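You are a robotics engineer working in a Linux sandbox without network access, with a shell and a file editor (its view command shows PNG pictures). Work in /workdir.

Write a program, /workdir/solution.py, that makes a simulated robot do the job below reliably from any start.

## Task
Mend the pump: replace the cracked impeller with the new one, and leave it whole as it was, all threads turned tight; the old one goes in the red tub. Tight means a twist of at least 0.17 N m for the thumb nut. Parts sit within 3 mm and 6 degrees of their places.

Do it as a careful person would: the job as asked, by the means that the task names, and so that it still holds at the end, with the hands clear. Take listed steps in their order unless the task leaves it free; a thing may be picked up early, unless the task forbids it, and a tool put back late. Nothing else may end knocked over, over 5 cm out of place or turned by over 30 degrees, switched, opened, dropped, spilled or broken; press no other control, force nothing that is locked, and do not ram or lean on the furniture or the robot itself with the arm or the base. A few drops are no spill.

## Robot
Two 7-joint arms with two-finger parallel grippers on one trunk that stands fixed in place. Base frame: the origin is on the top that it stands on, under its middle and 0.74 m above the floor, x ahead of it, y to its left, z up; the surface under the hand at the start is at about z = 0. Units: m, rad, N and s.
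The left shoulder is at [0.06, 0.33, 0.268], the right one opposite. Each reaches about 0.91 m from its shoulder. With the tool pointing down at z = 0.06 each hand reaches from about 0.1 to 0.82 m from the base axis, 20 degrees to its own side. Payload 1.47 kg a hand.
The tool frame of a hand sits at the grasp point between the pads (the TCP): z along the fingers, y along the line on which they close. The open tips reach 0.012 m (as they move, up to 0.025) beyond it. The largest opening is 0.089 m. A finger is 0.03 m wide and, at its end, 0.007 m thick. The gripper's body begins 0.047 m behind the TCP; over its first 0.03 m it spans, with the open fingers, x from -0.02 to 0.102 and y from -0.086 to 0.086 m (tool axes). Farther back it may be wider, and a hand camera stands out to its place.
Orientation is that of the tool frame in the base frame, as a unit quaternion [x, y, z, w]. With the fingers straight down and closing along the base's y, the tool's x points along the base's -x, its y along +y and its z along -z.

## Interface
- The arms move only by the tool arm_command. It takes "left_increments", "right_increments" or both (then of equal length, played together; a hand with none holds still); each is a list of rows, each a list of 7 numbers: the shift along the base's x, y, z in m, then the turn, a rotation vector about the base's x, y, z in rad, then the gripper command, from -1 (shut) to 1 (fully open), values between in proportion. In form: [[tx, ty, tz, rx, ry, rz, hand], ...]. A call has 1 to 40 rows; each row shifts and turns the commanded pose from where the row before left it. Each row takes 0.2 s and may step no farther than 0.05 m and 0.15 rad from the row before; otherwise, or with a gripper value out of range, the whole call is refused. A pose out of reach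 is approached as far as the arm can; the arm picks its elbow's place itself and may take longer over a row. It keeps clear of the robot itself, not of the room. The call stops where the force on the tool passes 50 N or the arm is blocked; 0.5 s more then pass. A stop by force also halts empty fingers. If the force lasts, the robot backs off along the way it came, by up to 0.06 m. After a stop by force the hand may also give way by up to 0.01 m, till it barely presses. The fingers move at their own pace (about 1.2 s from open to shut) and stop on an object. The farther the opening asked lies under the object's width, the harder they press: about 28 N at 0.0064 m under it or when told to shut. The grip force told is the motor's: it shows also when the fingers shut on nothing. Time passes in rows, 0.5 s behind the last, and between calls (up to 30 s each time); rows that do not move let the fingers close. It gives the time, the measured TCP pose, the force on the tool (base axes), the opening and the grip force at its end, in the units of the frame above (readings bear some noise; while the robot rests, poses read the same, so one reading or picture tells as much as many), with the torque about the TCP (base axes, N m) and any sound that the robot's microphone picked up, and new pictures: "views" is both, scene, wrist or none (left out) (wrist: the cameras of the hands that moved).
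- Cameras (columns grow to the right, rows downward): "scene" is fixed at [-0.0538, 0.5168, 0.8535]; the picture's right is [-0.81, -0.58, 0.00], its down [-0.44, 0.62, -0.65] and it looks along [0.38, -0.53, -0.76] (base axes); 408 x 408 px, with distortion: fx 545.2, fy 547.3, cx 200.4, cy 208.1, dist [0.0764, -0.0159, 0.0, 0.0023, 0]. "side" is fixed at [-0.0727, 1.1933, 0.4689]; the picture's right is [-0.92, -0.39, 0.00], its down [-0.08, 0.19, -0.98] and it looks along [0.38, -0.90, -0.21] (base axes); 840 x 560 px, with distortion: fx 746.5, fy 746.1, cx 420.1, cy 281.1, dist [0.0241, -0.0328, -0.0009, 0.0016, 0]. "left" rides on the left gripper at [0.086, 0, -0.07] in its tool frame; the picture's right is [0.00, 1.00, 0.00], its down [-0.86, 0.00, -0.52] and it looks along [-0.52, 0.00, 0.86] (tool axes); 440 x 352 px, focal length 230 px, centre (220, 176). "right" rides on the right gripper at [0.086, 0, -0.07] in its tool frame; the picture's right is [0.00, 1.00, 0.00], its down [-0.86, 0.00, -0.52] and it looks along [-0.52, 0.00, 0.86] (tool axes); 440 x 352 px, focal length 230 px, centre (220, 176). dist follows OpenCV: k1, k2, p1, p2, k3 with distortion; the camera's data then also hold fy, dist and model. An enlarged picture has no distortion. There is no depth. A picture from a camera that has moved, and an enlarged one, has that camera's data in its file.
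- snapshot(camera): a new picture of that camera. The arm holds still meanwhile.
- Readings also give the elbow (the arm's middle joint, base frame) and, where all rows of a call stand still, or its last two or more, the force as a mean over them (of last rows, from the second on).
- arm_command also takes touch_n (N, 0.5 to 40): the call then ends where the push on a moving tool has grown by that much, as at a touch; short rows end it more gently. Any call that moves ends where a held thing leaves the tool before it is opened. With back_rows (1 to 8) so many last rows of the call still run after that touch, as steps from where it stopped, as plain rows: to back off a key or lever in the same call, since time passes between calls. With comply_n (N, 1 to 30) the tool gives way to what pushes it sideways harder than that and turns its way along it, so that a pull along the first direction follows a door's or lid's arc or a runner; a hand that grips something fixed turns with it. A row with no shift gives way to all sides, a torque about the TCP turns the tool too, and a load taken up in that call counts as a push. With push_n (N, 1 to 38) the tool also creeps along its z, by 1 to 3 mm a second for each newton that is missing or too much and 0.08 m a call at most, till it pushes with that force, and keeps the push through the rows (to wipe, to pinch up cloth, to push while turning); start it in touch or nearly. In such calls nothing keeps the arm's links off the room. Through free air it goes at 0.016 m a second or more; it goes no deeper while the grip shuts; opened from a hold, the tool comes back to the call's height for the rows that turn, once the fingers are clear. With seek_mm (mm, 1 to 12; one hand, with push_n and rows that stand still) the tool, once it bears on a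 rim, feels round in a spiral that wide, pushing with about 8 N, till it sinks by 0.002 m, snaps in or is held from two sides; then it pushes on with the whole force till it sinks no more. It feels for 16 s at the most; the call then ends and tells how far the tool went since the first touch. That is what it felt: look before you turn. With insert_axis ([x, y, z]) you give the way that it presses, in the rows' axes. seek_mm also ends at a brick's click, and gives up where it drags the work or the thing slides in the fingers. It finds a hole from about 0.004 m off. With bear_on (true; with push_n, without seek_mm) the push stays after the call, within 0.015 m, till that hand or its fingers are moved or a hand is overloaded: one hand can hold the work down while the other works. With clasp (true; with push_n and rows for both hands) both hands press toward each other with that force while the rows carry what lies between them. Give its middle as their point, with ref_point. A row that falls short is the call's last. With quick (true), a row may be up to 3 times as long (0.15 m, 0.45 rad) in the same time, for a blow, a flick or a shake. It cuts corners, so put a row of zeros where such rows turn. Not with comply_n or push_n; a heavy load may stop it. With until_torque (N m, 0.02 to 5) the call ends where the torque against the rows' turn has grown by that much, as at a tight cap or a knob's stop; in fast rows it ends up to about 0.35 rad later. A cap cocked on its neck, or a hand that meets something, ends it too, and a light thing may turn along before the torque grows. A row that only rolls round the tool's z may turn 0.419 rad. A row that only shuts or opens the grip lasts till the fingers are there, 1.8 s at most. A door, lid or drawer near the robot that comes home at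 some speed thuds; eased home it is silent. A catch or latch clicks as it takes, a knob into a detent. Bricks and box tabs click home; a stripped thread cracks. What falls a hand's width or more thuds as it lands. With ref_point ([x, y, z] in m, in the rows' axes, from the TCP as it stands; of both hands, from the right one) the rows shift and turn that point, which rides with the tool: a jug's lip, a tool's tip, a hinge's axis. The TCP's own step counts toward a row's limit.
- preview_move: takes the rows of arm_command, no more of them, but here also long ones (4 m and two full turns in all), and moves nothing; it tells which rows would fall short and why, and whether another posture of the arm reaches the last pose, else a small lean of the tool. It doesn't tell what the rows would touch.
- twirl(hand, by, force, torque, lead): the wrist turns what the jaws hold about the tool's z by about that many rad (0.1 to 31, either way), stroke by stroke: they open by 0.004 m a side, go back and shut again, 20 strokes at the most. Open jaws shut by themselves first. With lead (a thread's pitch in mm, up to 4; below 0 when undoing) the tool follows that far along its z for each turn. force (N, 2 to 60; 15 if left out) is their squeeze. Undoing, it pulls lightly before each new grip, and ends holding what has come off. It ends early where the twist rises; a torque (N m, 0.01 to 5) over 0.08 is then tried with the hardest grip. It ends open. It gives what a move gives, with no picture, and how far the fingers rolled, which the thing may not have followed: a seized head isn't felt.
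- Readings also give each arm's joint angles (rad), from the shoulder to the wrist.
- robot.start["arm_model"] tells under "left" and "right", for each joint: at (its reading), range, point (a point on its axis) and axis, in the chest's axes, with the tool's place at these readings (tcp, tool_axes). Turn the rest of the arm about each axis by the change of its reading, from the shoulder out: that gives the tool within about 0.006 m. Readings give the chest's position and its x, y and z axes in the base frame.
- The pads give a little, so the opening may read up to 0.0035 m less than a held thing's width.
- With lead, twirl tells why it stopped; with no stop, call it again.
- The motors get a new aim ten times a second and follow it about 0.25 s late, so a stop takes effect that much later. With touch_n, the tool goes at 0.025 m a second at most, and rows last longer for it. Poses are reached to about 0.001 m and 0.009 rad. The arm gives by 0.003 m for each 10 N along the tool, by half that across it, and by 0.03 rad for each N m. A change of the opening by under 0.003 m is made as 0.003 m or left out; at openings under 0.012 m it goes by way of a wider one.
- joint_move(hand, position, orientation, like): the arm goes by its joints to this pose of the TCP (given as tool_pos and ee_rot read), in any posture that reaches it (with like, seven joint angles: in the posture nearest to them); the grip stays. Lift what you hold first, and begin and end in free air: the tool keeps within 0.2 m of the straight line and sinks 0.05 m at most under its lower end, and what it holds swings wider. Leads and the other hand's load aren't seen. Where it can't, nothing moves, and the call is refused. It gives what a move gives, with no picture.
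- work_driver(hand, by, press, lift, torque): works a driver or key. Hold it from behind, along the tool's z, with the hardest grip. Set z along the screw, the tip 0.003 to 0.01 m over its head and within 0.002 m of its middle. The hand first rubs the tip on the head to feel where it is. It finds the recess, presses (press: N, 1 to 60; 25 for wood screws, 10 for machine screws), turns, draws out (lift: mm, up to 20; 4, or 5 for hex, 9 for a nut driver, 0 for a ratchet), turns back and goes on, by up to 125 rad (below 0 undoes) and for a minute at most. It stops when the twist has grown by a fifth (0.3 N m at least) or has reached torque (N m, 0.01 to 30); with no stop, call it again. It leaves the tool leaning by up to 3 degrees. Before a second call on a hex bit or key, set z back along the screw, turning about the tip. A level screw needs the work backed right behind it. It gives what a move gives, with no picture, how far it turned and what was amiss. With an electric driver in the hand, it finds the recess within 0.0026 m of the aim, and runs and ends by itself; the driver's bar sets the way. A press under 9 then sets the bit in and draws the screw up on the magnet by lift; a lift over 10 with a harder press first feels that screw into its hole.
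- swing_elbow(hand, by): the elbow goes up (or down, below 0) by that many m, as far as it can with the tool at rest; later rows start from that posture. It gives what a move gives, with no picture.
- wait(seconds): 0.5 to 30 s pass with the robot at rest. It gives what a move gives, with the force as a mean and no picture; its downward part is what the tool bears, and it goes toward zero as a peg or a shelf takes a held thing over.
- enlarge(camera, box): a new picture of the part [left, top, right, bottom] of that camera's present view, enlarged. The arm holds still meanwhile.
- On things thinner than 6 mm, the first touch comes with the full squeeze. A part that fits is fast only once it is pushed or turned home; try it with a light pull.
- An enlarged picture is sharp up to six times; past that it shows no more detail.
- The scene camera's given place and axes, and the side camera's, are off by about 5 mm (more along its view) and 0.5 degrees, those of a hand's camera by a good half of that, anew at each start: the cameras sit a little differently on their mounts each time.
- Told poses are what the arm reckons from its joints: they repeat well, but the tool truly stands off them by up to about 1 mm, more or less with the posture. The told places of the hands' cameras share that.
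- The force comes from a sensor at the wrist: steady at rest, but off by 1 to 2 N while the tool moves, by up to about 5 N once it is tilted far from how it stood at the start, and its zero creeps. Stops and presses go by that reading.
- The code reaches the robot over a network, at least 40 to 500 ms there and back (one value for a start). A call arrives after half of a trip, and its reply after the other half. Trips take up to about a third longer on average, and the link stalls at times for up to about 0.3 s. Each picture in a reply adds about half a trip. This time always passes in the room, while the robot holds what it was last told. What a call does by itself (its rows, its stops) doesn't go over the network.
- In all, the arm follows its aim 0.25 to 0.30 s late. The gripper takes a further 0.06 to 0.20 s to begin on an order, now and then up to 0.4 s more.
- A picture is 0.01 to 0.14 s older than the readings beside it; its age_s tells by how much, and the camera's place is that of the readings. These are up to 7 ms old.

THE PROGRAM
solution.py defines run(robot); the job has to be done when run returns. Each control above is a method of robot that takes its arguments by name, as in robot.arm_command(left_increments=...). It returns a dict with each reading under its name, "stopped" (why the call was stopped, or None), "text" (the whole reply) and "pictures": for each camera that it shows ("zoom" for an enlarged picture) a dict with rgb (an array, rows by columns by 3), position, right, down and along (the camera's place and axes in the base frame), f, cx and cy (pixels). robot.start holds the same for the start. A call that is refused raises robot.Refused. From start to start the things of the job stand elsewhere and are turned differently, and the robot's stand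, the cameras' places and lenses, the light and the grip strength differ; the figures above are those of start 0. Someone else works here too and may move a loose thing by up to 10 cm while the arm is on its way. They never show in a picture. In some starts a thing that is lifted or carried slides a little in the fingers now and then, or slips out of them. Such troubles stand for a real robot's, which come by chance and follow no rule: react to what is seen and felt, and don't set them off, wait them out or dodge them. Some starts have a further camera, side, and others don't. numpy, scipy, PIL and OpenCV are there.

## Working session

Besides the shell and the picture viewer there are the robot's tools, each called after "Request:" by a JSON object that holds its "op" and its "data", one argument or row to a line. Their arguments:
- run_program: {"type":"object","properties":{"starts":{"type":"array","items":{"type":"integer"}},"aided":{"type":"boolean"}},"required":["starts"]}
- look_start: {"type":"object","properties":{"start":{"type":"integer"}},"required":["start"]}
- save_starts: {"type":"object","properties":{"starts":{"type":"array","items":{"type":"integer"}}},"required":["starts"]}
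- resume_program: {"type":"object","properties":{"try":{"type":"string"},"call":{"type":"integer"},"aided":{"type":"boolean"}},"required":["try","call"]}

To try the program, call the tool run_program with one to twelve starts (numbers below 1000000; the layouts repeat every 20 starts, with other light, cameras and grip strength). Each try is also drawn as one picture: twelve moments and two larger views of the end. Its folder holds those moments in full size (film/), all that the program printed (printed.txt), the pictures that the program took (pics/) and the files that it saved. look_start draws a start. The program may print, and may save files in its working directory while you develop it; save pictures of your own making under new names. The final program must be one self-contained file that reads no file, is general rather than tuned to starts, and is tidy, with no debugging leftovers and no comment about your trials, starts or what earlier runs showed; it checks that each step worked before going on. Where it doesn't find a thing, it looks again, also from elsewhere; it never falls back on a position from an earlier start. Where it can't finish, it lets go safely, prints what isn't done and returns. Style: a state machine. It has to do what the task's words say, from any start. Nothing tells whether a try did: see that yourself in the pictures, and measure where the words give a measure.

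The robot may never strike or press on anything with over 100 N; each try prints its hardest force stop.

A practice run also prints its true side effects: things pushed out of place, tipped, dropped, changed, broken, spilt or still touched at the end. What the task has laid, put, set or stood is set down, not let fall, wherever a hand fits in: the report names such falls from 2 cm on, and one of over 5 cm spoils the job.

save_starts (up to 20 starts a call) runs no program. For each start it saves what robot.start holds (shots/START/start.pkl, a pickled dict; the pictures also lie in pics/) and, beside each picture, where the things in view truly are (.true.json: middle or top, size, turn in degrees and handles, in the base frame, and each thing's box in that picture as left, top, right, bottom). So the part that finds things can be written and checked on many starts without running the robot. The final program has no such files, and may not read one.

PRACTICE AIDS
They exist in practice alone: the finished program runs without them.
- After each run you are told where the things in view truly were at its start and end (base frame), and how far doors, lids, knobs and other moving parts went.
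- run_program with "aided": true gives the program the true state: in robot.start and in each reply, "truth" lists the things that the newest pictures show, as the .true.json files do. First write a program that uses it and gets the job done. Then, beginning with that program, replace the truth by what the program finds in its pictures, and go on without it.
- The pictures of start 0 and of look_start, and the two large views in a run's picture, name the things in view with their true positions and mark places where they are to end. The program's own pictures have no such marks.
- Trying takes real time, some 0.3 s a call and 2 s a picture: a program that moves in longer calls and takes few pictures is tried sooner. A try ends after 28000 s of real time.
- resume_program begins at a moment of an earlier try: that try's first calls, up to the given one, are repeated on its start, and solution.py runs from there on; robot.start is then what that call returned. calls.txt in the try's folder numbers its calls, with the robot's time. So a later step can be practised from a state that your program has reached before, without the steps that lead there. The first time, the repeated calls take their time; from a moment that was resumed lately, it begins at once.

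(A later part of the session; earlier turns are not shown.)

View /tmp/m_scene.png

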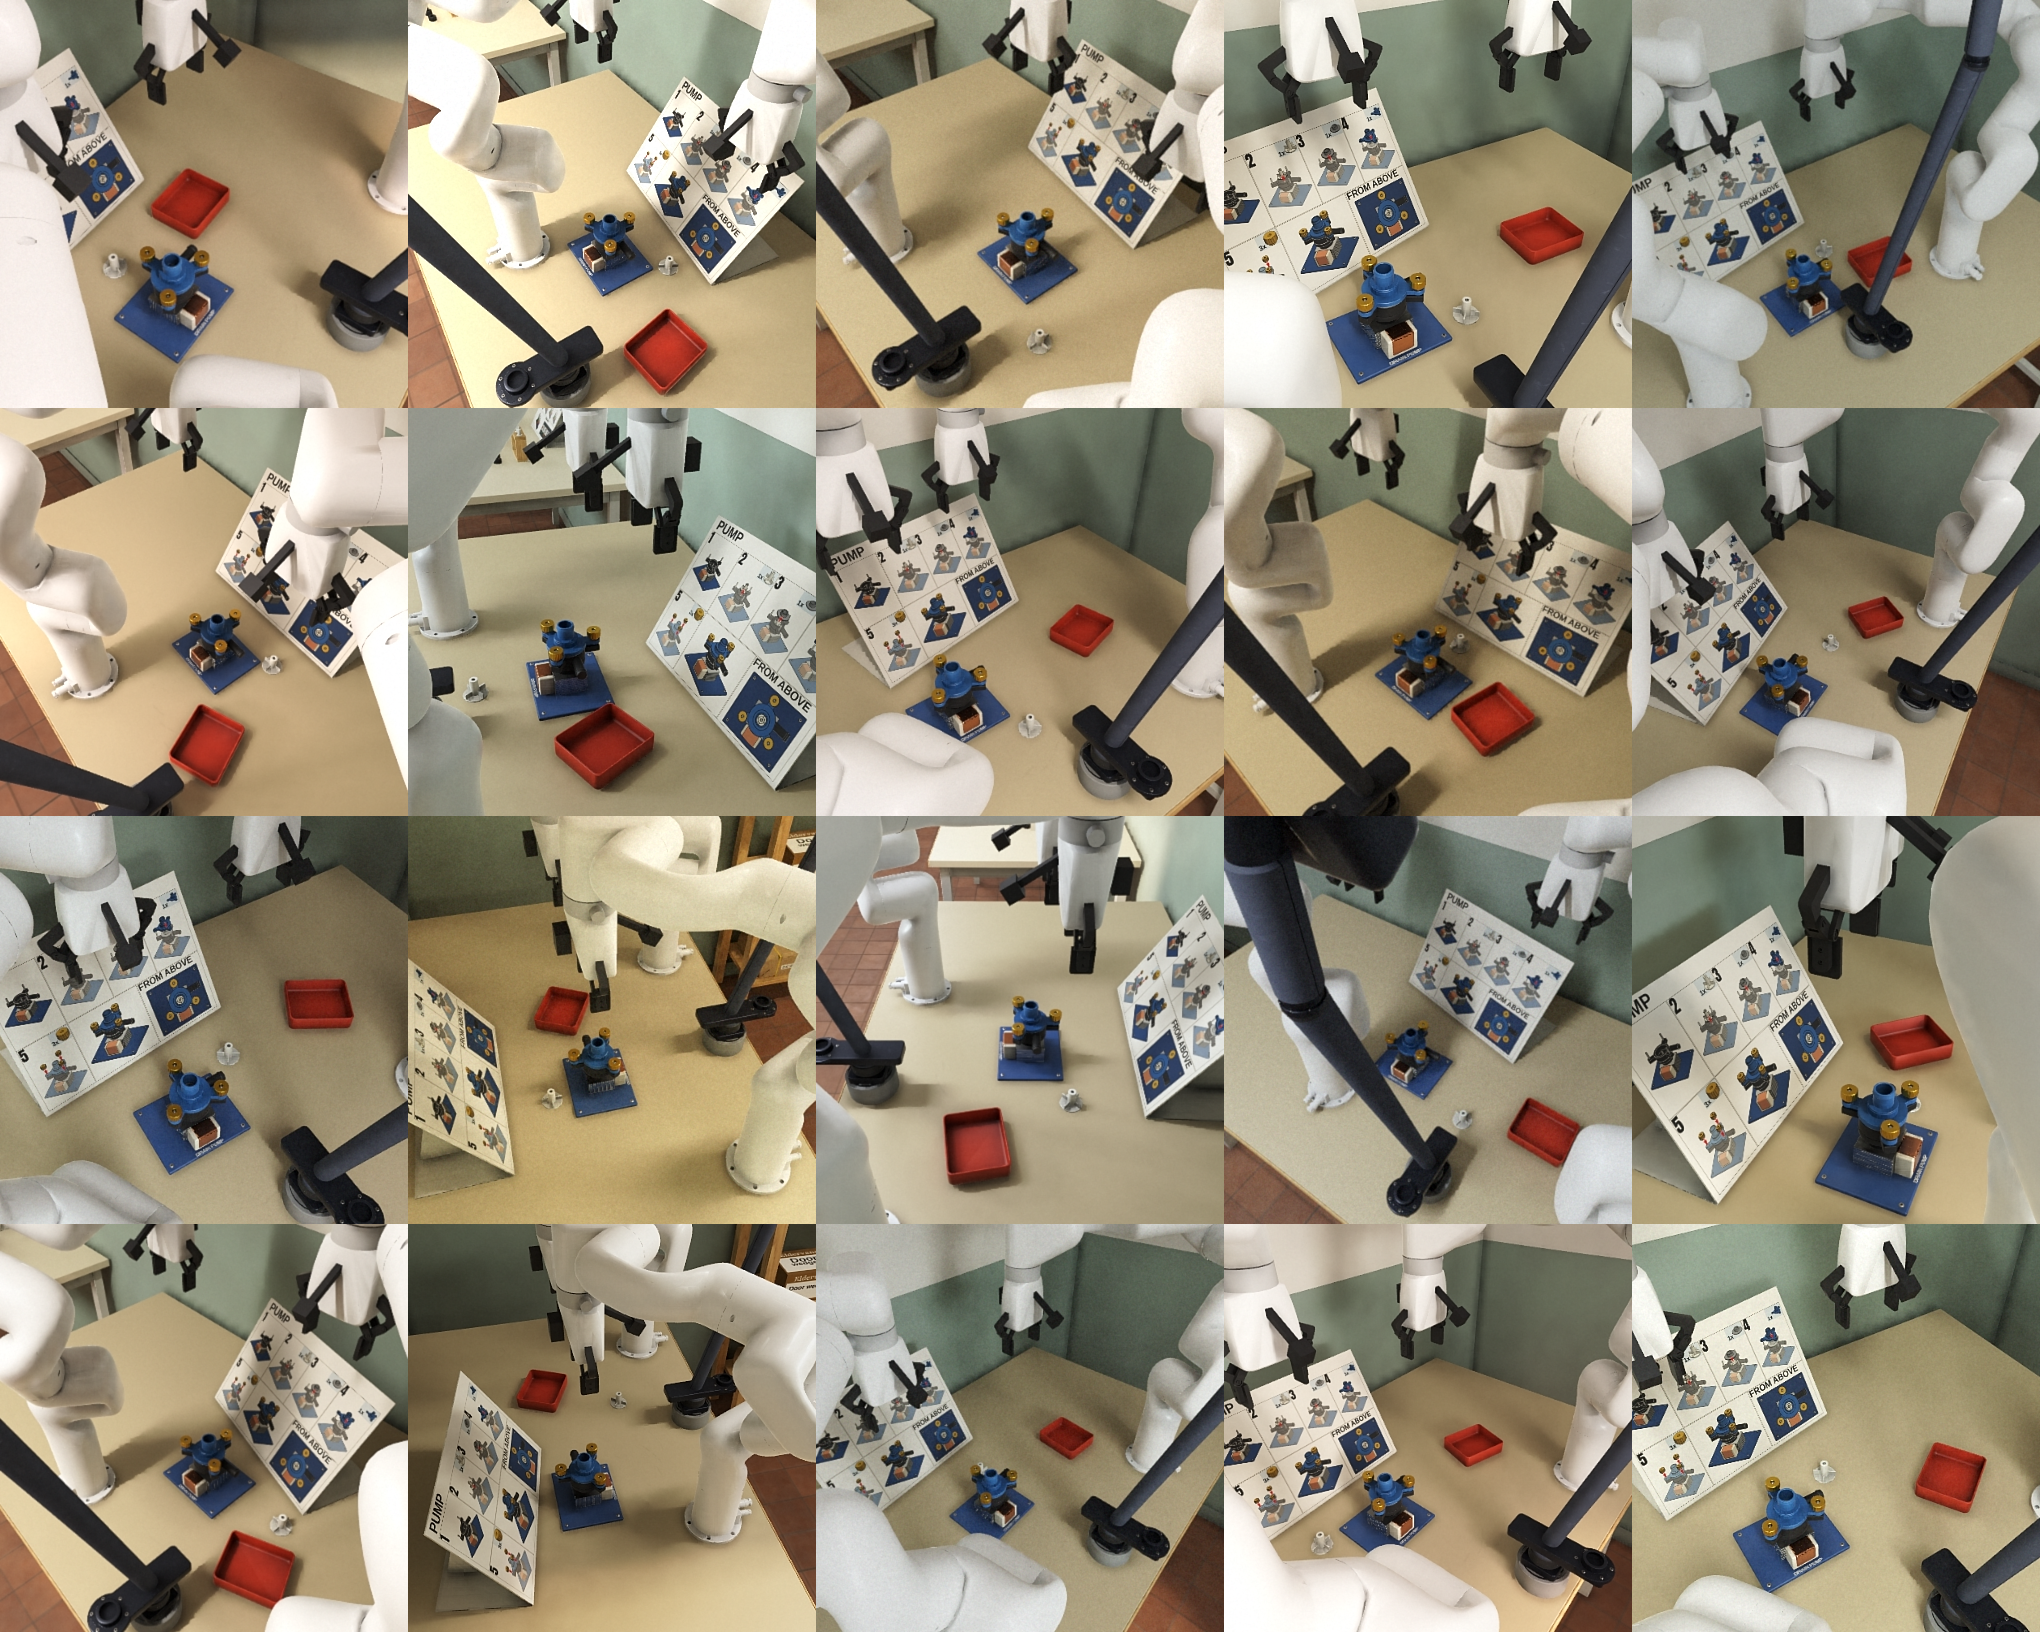

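View /tmp/m_left.png

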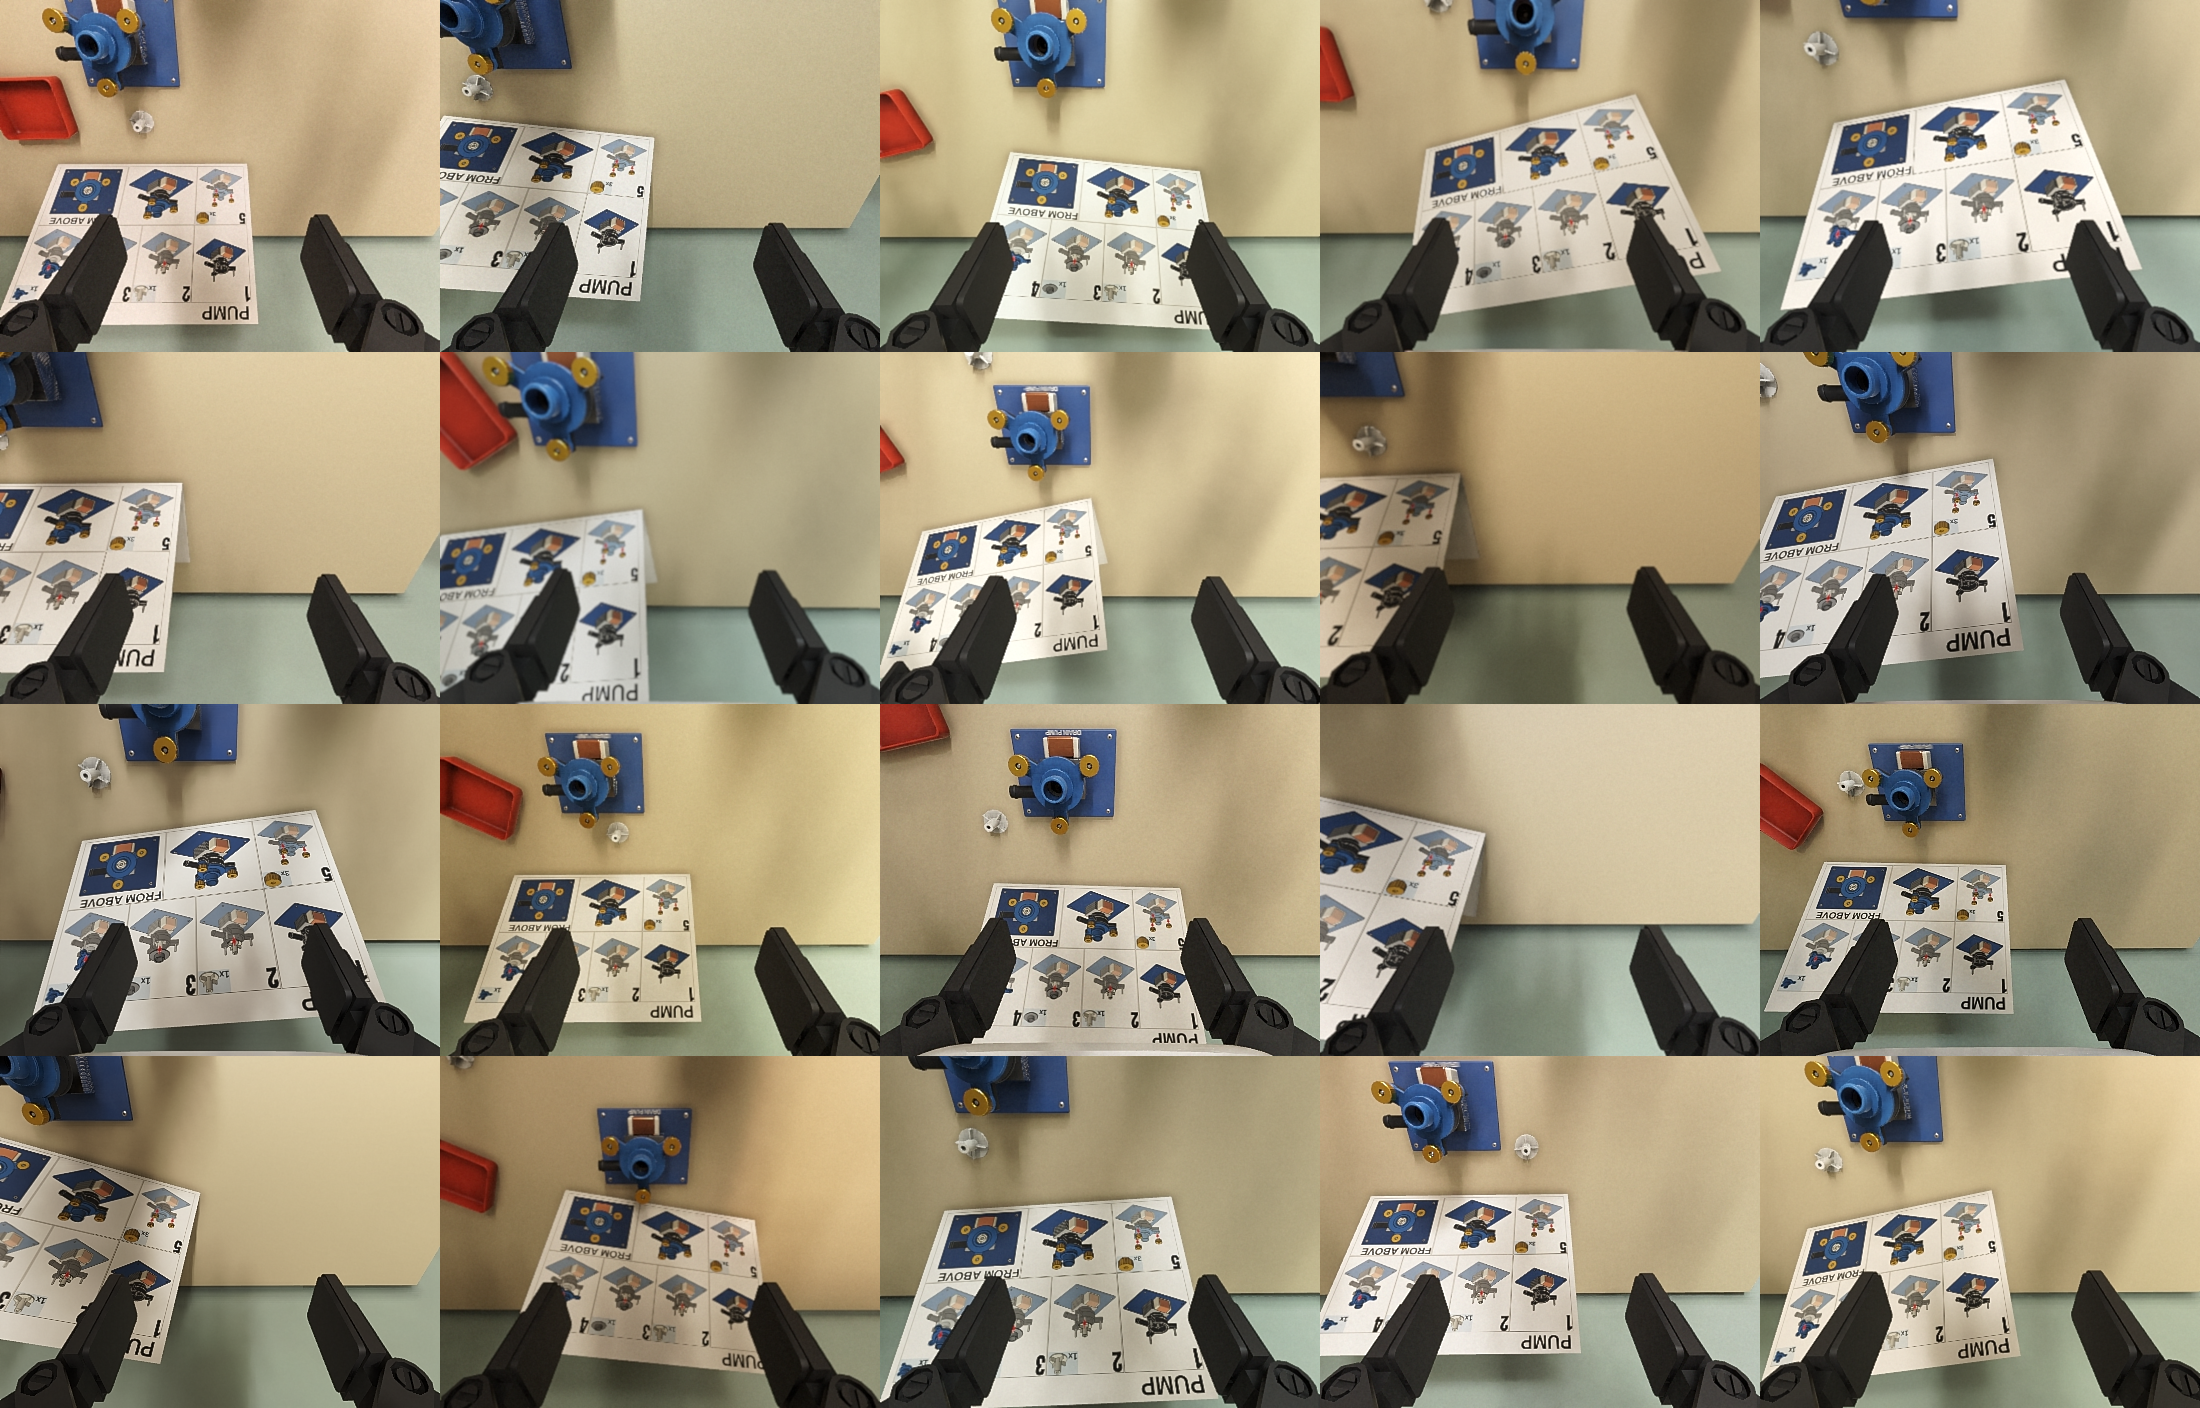

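```bash
cd /workdir; cat > solution.py <<'E'
import numpy as np, os, sys, time
from scipy.spatial.transform import Rotation as R
def run(robot):
    print(os.getcwd(), __file__, sys.version, os.listdir('.'))
    print([m for m in dir(robot) if not m.startswith('_')])
    r=robot.start
    print(r.get('truth'))
    def go(hand,pos,rot,g=1):
        nonlocal r
        p=np.array(r[hand+'_tool_pos']); q=R.from_quat(r[hand+'_ee_rot'])
        d=np.array(pos)-p; w=(rot*q.inv()).as_rotvec()
        n=int(max(np.linalg.norm(d)/0.04,np.linalg.norm(w)/0.14))+1
        r=robot.arm_command(**{hand+'_increments':[[*(d/n),*(w/n),g]]*n})
        print(r['text'])
    D=R.from_quat([0,1,0,0])
    go('right',[0.3,-0.35,0.35],D)
    go('left',[0.36,0.18,0.33],R.from_rotvec([0,-0.3,0])*D,1)
    r2=robot.snapshot(camera='left')
    print(r2.keys(), r2['text'])
    for box in ([40,20,220,160],[220,20,400,160],[40,130,220,270],[220,130,400,270]):
        z=robot.enlarge(camera='left',box=box)
        print(z['text'],{k:(v if k!='rgb' else v.shape) for k,v in z['pictures']['zoom'].items()})
    go('left',[0.274,0.10,0.20],D,1)
    robot.snapshot(camera='left')
    z=robot.enlarge(camera='left',box=[130,60,310,240])
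    go('left',[0.36,0.10,0.20],D,1)
    robot.snapshot(camera='left')
    z=robot.enlarge(camera='left',box=[120,0,320,180])
    go('left',[0.2,-0.065,0.12],D,1)
    robot.snapshot(camera='left')
    z=robot.enlarge(camera='left',box=[180,80,260,160])
    s=robot.snapshot(camera='side')
E
```

```text
(no output)
```

Request:
{"op": "run_program", "data": {
  "starts": [2],
  "aided": true
}}

```text
start 2: the program ran to its end; ended at 15 s after 17 calls; force stops 0; side effects: none; picture: runs/002_start2/film.png
truly, at the start (base frame, m): new impeller middle [0.17, -0.065, 0.018], turned 0.0 degrees; inlet plate middle [0.274, 0.1, 0.097], turned -90.0 degrees; pump cover middle [0.287, 0.1, 0.116], turned -90.0 degrees; thumb nut middle [0.326, 0.1, 0.11], turned -90.0 degrees; thumb nut middle [0.248, 0.145, 0.11], turned -90.0 degrees; thumb nut middle [0.248, 0.055, 0.11], turned -90.0 degrees; cracked impeller middle [0.274, 0.1, 0.088], turned -90.0 degrees; red tub top [0.415, -0.242, 0.004], turned -77.0 degrees; red tub middle [0.415, -0.242, 0.018], turned -77.0 degrees; leaflet middle [0.595, 0.183, 0.133], turned -96.0 degrees
truly, at the end (base frame, m): new impeller middle [0.17, -0.065, 0.018], turned 0.0 degrees; inlet plate middle [0.274, 0.1, 0.097], turned -90.0 degrees; pump cover middle [0.287, 0.1, 0.116], turned -90.0 degrees; thumb nut middle [0.326, 0.1, 0.11], turned -90.0 degrees; thumb nut middle [0.248, 0.145, 0.11], turned -90.0 degrees; thumb nut middle [0.248, 0.055, 0.11], turned -90.0 degrees; red tub top [0.415, -0.242, 0.004], turned -77.0 degrees; red tub middle [0.415, -0.242, 0.018], turned -77.0 degrees
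2, 0.0008, 0.745 ]), 'along': array([ 7.450e-01, -5.000e-04, -6.672e-01]), 'f': 562.2, 'cx': -0.0, 'cy': 117.3, 'age_s': 0.052, 'rgb': (352, 440, 3)}
clock: 7.9
left_tool_pos: [0.2733, 0.1004, 0.199]
left_ee_rot: [0.0, 1.0, 0.002, 0.003]
left_force: [1.0, 0.4, -0.2]
left_wrist_torque: [-0.04, 0.16, 0.01]
left_opening: 0.0889
left_gripper_force: 0.1
left_joint angles: [1.169, -0.541, -0.316, 2.602, -0.19, 1.066, -2.152]
left_elbow: [0.0331, 0.436, 0.545]
right_tool_pos: [0.3004, -0.3493, 0.351]
right_ee_rot: [-0.001, 1.0, 0.0, 0.0]
right_force: [0.0, 0.1, 0.0]
right_wrist_torque: [-0.03, 0.01, 0.0]
right_opening: 0.0889
right_gripper_force: 0.0
right_joint angles: [0.81, -0.977, -0.469, 2.316, -0.391, 1.737, -2.677]
right_elbow: [-0.0721, -0.503, 0.4711]
left joints allow a turn about the tool's z of: [1.745, -6.109]
chest position: [-0.0002, 0.0, 0.2679]
chest axes: [[1.0, 0.0, 0.0], [0.0, 1.0, 0.0], [0.0, 0.0, 1.0]]
clock: 10.3
left_tool_pos: [0.3612, 0.0998, 0.2006]
left_ee_rot: [0.0, 1.0, -0.003, -0.002]
left_force: [0.8, 0.1, 0.3]
left_wrist_torque: [0.0, 0.12, 0.0]
left_opening: 0.0889
left_gripper_force: 0.1
left_joint angles: [1.148, -0.305, -0.469, 2.402, -0.154, 1.019, -2.363]
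left_elbow: [0.0641, 0.379, 0.5619]
right_tool_pos: [0.3004, -0.3493, 0.351]
right_ee_rot: [-0.001, 1.0, 0.0, 0.0]
right_force: [0.1, 0.1, -0.1]
right_wrist_torque: [-0.01, 0.01, 0.0]
right_opening: 0.0889
right_gripper_force: 0.0
right_joint angles: [0.81, -0.977, -0.469, 2.316, -0.391, 1.737, -2.677]
right_elbow: [-0.0721, -0.503, 0.4711]
left joints allow a turn about the tool's z of: [1.396, -5.585]
chest position: [-0.0002, 0.0, 0.2679]
chest axes: [[1.0, 0.0, 0.0], [0.0, 1.0, 0.0], [0.0, 0.0, 1.0]]
clock: 13.4
left_tool_pos: [0.1988, -0.0646, 0.1202]
left_ee_rot: [0.002, 1.0, 0.002, 0.002]
left_force: [0.7, 0.3, 0.0]
left_wrist_torque: [-0.03, 0.11, 0.0]
left_opening: 0.0889
left_gripper_force: 0.1
left_joint angles: [1.375, -0.007, -0.141, 2.388, -0.007, 0.763, -1.906]
left_elbow: [0.0769, 0.283, 0.561]
right_tool_pos: [0.3003, -0.3493, 0.351]
right_ee_rot: [-0.001, 1.0, 0.0, 0.0]
right_force: [0.1, 0.1, 0.0]
right_wrist_torque: [-0.02, 0.02, 0.0]
right_opening: 0.0889
right_gripper_force: 0.1
right_joint angles: [0.81, -0.977, -0.469, 2.316, -0.391, 1.737, -2.677]
right_elbow: [-0.0721, -0.503, 0.4711]
left joints allow a turn about the tool's z of: [1.047, -4.887]
chest position: [-0.0002, 0.0, 0.2679]
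chest axes: [[1.0, 0.0, 0.0], [0.0, 1.0, 0.0], [0.0, 0.0, 1.0]]
```

```bash
cd /workdir; ls -R runs/002_start2; cat runs/002_start2/calls.txt; head -c 7000 runs/002_start2/printed.txt
```

```text
runs/002_start2:
calls.txt
film
film.png
pics
printed.txt
solution.py

runs/002_start2/film:
00_0s.png
01_0s.png
02_5s.png
03_5s.png
04_5s.png
05_5s.png
06_10s.png
07_10s.png
08_10s.png
09_10s.png
10_15s.png
11_15s.png

runs/002_start2/pics:
000_left.json
000_left.png
000_right.json
000_right.png
000_scene.json
000_scene.png
000_side.json
000_side.png
003_left.json
003_left.png
004_zoom.json
004_zoom.png
005_zoom.json
005_zoom.png
007_zoom.json
007_zoom.png
008_zoom.json
008_zoom.png
010_left.json
010_left.png
011_zoom.json
011_zoom.png
014_left.json
014_left.png
015_zoom.json
015_zoom.png
017_left.json
017_left.png
018_zoom.json
018_zoom.png
019_side.json
019_side.png
1 2.7 s arm_command
2 4.2 s arm_command
3 4.4 s snapshot
4 4.8 s enlarge
5 5.2 s enlarge
6 5.6 s enlarge
7 6.0 s enlarge
8 7.9 s arm_command
9 8.2 s snapshot
10 8.6 s enlarge
11 10.3 s arm_command
12 10.5 s snapshot
13 10.9 s enlarge
14 13.4 s arm_command
15 13.7 s snapshot
16 14.1 s enlarge
17 14.5 s snapshot
/workdir/runs/002_start2 solution.py 3.13.15 (main, Aug  5 2026, 12:25:43) [GCC 15.3.0] ['.link', 'solution.py', 'printed.txt', 'pics']
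['Refused', 'start']
[{'name': 'new impeller', 'centre': [0.17, -0.065, 0.018], 'size': [0.046, 0.046, 0.036], 'yaw': 0.0, 'tilt': 0, 'foot_top_z': [0.0, 0.036]}, {'name': 'inlet plate', 'centre': [0.274, 0.1, 0.097], 'size': [0.068, 0.068, 0.025], 'yaw': -90.0, 'tilt': 0, 'foot_top_z': [0.084, 0.109]}, {'name': 'pump cover', 'centre': [0.287, 0.1, 0.116], 'size': [0.112, 0.1, 0.046], 'yaw': -90.0, 'tilt': 0, 'foot_top_z': [0.093, 0.139]}, {'name': 'thumb nut', 'centre': [0.326, 0.1, 0.11], 'size': [0.025, 0.025, 0.018], 'yaw': -90.0, 'tilt': 0, 'foot_top_z': [0.101, 0.119]}, {'name': 'thumb nut', 'centre': [0.248, 0.145, 0.11], 'size': [0.025, 0.025, 0.018], 'yaw': -90.0, 'tilt': 0, 'foot_top_z': [0.101, 0.119]}, {'name': 'thumb nut', 'centre': [0.248, 0.055, 0.11], 'size': [0.025, 0.025, 0.018], 'yaw': -90.0, 'tilt': 0, 'foot_top_z': [0.101, 0.119]}, {'name': 'cracked impeller', 'centre': [0.274, 0.1, 0.088], 'size': [0.046, 0.046, 0.036], 'yaw': -90.0, 'tilt': 0, 'foot_top_z': [0.07, 0.106]}, {'name': 'red tub', 'top': [0.415, -0.242, 0.004], 'size': [0.124, 0.104], 'yaw': -77.0}, {'name': 'red tub', 'centre': [0.415, -0.242, 0.018], 'size': [0.13, 0.11, 0.035], 'yaw': -77.0, 'tilt': 0, 'foot_top_z': [0.0, 0.035]}, {'name': 'leaflet', 'centre': [0.595, 0.183, 0.133], 'size': [0.42, 0.193, 0.265], 'yaw': -96.0, 'tilt': 0, 'foot_top_z': [0.0, 0.265]}]
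clock: 2.7
left_tool_pos: [0.3512, 0.1731, 0.3868]
left_ee_rot: [0.0, 1.0, -0.001, 0.001]
left_force: [0.0, 0.2, 0.1]
left_wrist_torque: [-0.02, 0.01, 0.0]
left_opening: 0.0889
left_gripper_force: 0.1
left_joint angles: [1.112, -0.543, -0.428, 2.03, -0.215, 1.609, -2.412]
left_elbow: [0.0309, 0.4379, 0.5438]
right_tool_pos: [0.3004, -0.3492, 0.351]
right_ee_rot: [-0.001, 1.0, 0.0, 0.0]
right_force: [-0.1, 0.0, -0.1]
right_wrist_torque: [-0.01, -0.01, 0.0]
right_opening: 0.0889
right_gripper_force: 0.1
right_joint angles: [0.81, -0.977, -0.469, 2.316, -0.391, 1.737, -2.677]
right_elbow: [-0.0721, -0.503, 0.4711]
right joints allow a turn about the tool's z of: [6.283, -1.571]
chest position: [-0.0002, 0.0, 0.2679]
chest axes: [[1.0, 0.0, 0.0], [0.0, 1.0, 0.0], [0.0, 0.0, 1.0]]
clock: 4.2
left_tool_pos: [0.36, 0.1794, 0.3303]
left_ee_rot: [-0.001, 0.989, -0.001, 0.147]
left_force: [0.7, 0.2, 0.8]
left_wrist_torque: [-0.02, 0.13, 0.0]
left_opening: 0.0889
left_gripper_force: 0.1
left_joint angles: [1.026, -0.756, -0.321, 2.417, -0.443, 1.257, -2.279]
left_elbow: [-0.0109, 0.4799, 0.5151]
right_tool_pos: [0.3003, -0.3492, 0.351]
right_ee_rot: [-0.001, 1.0, 0.0, 0.0]
right_force: [0.0, 0.0, 0.0]
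right_wrist_torque: [-0.01, 0.01, 0.0]
right_opening: 0.0889
right_gripper_force: 0.1
right_joint angles: [0.81, -0.977, -0.471, 2.316, -0.391, 1.737, -2.677]
right_elbow: [-0.0721, -0.503, 0.4711]
left joints allow a turn about the tool's z of: [1.571, -6.283]
chest position: [-0.0002, 0.0, 0.2679]
chest axes: [[1.0, 0.0, 0.0], [0.0, 1.0, 0.0], [0.0, 0.0, 1.0]]
dict_keys(['stopped', 'text', 'taken', 'truth', 'pictures']) taken
2.44 times; it has an f, cx and cy of its own {'position': array([0.258 , 0.1799, 0.3725]), 'right': array([-2.e-04,  1.e+00, -9.e-04]), 'down': array([0.6672, 0.0009, 0.7449]), 'along': array([ 7.449e-01, -5.000e-04, -6.672e-01]), 'f': 562.2, 'cx': 440.0, 'cy': 386.2, 'age_s': 0.043, 'rgb': (352, 440, 3)}
2.44 times; it has an f, cx and cy of its own {'position': array([0.258 , 0.1799, 0.3726]), 'right': array([-2.e-04,  1.e+00, -9.e-04]), 'down': array([0.6672, 0.0009, 0.7449]), 'along': array([ 7.449e-01, -5.000e-04, -6.672e-01]), 'f': 562.2, 'cx': -0.0, 'cy': 386.2, 'age_s': 0.035, 'rgb': (352, 440, 3)}
2.44 times; it has an f, cx and cy of its own {'position': array([0.258 , 0.1799, 0.3726]), 'right': array([-1.e-04,  1.e+00, -9.e-04]), 'down': array([0.6672, 0.0008, 0.745 ]), 'along': array([ 7.450e-01, -5.000e-04, -6.672e-01]), 'f': 562.2, 'cx': 440.0, 'cy': 117.3, 'age_s': 0.037, 'rgb': (352, 440, 3)}
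2.44 times; it has an f, cx and cy of its own {'position': array([0.258 , 0.1799, 0.3726]), 'right': array([-2.e-04,  1.e+00, -9.e-04]), 'down': array([0.6672, 0.0008, 0.745 ]), 'along': array([ 7.450e-01, -5.000e-04, -6.672e-01]), 'f': 562.2, 'cx': -0.0, 'cy': 117.3, 'age_s': 0.052, 'rgb': (352, 440, 3)}
clock: 7.9
left_tool_pos: [0.2733, 0.1004, 0.199]
left_ee_rot: [0.0, 1.0, 0.002, 0.003]
left_force: [1.0, 0.4, -0.2]
left_wrist_torque: [-0.04, 0.16, 0.01]
left_opening: 0.0889
left_gripper_force: 0.1
left_joint angles: [1.169, -0.541, -0.316, 2.602, -0.19, 1.066, -2.152]
left_elbow: [0.0331, 0.436, 0.545]
right_tool_pos: [0.3004, -0.3493, 0.351]
right_ee_rot: [-0.001, 1.0, 0.0, 0.0]
right_force: [0.0, 0.1, 0.0]
right_wrist_torque: [-0.03, 0.01, 0.0]
right_opening: 0.0889
right_gripper_force: 0.0
right_joint angles: [0.81, -0.977, -0.469, 2.316, -0.391, 1.737, -2.677]
right_elbow: [-0.0721, -0.503, 0.4711]
left joints allow a turn about the tool's z of: [1.745, -6.109]
chest position: [-0.0002, 0.0, 0.2679]
chest axes: [[1.0, 0.0, 0.0], [0.0, 1.0, 0.0], [0.0, 0.0, 1.0]]
clock: 10.3
left_tool_pos: [0.3612, 0.0998, 0.2006]
left_ee_rot: [0.0, 1.0, -0.003, -0.002]
left_force: [0.8, 0.1, 0.3]
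left_wrist_torque: [0.0, 0.12, 0.0]
left_opening: 0.0889
left_gripper_force: 0.1
left_joint angles: [1.148, -0.305, -0.469, 2.402, -0.154, 1.019, -2.363]
left_elbow: [0.0641, 0.379, 0.5619]
right_tool_pos: [0.3004, -0.3493, 0.351]
right_ee_rot: [-0.001, 1.0, 0.0, 0.0]
right_force: [0.1, 0.1, -0.1]
right_wrist_torque: [-0.01, 0.01, 0.0]
right_opening: 0.0889
right_gripper_force: 0.0
right_joint angles: [0.81, -0.977, -0.469, 2.316, -0.391, 1.737, -2.677]
right_elbow: [-0.0721, -0.503, 0.4711]
left joints allow a turn about the tool's z of: [1.396, -5.585]
chest position: [-0.0002, 0.0, 0.2679]
chest axes: [[1.0, 0.0, 0.0], [0.0, 1.0, 0.0], [0.0, 0.0, 1.0]]
clock: 13.4
left_tool_pos: [0.1988, -0.0646, 0.1202]
left_ee_rot: [0.002, 1.0, 0.002, 0.002]
left_force: [0.7, 0.3, 0.0]
left_wrist_torque: [-0.03, 0.11, 0.0]
left_opening: 0.0889
left_gripper_force: 0.1
left_joint angles: [1.375, -0.007, -0.141, 2.388, -0.007, 0.763, -1.906]
left_elbow: [0.0769, 0.283, 0.561]
right_tool_pos: [0.3003, -0.3493, 0.351]
right_ee_rot: [-0.001, 1.0, 0.0, 0.0]
right_force: [0.1, 0.1, 0.0]
right_wrist_torque: [-0.02, 0.02, 0.0]
right_opening: 0.0889
right_gripper_force: 0.1
right_joint angles: [0.81, -0.977, -0.469, 2.316, -0.391, 1.737, -2.677]
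right_elbow: [-0.0721, -0.503, 0.4711]
left joints allow a turn about the tool's z of: [1.047, -4.887]
chest position: [-0.0002, 0.0, 0.2679]
chest axes: [[1.0, 0.0, 0.0], [0.0, 1.0, 0.0], [0.0, 0.0, 1.0]]
```

View /workdir/runs/002_start2/film.png

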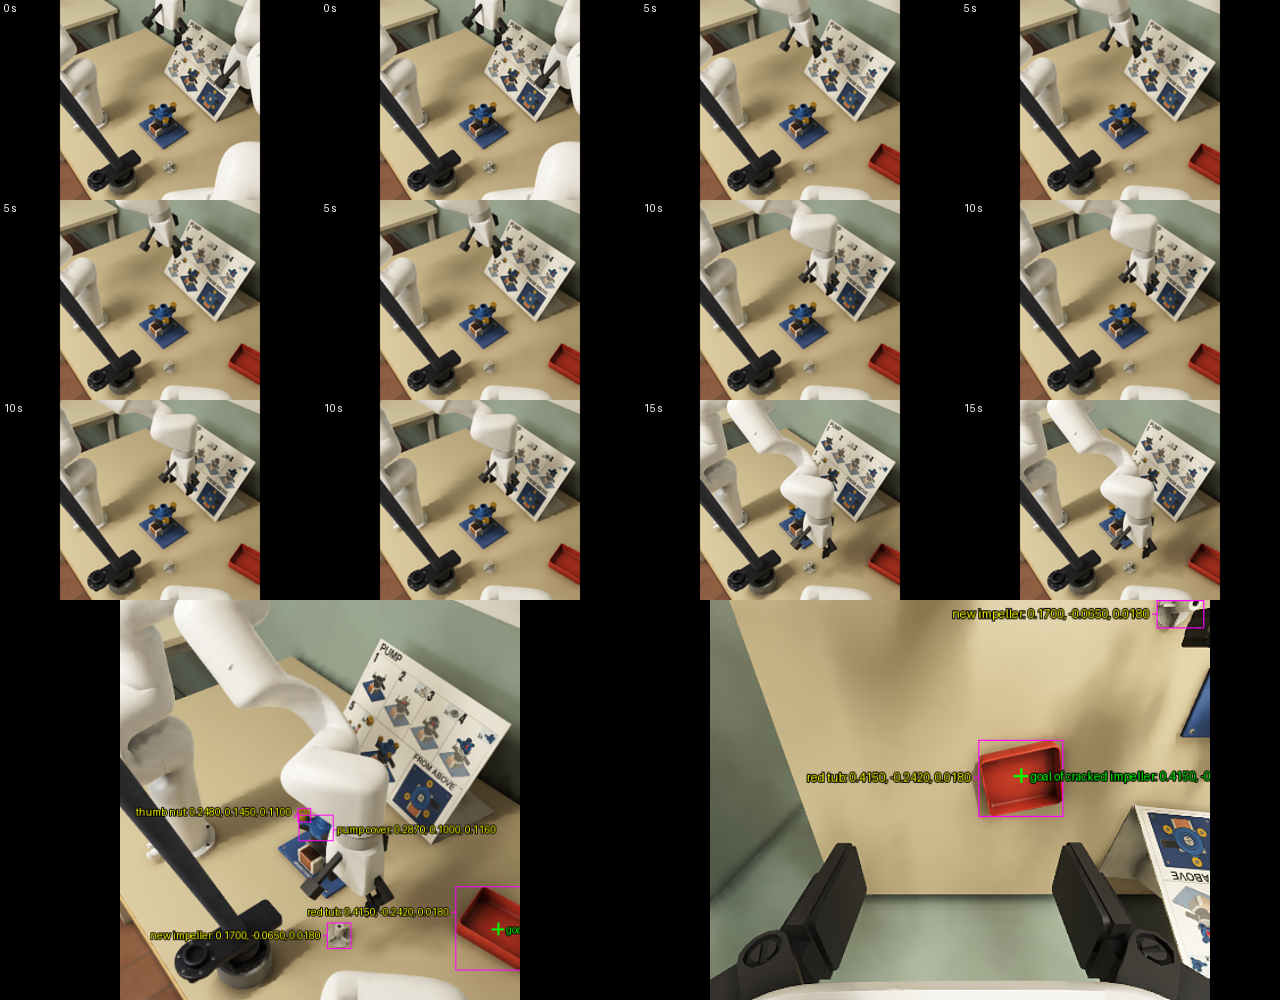

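```bash
cd /workdir; mkdir -p tools; cat > tools/mont.py <<'E'
import sys
from PIL import Image, ImageDraw
# usage: mont.py out cols scale [rot] files...
out=sys.argv[1]; cols=int(sys.argv[2]); sc=float(sys.argv[3]); fs=sys.argv[4:]
rot=False
if fs[0]=='rot': rot=True; fs=fs[1:]
ims=[Image.open(f).convert('RGB') for f in fs]
if rot: ims=[i.rotate(180) for i in ims]
ims=[i.resize((int(i.width*sc),int(i.height*sc)),Image.LANCZOS) for i in ims]
w=max(i.width for i in ims);h=max(i.height for i in ims)
M=Image.new('RGB',(w*cols,h*((len(ims)+cols-1)//cols)))
for k,i in enumerate(ims):
    ImageDraw.Draw(i).text((3,3),'/'.join(fs[k].split('/')[-3::2])[-34:],fill=(255,0,255))
    M.paste(i,((k%cols)*w,(k//cols)*h))
M.save(out)
E
P=runs/002_start2/pics; python3 tools/mont.py /tmp/a.png 2 1.8 rot $P/008_zoom.png $P/007_zoom.png $P/005_zoom.png $P/004_zoom.png; python3 tools/mont.py /tmp/b.png 3 1.3 $P/010_left.png $P/014_left.png $P/017_left.png $P/011_zoom.png $P/015_zoom.png $P/018_zoom.png
```

```text
(no output)
```

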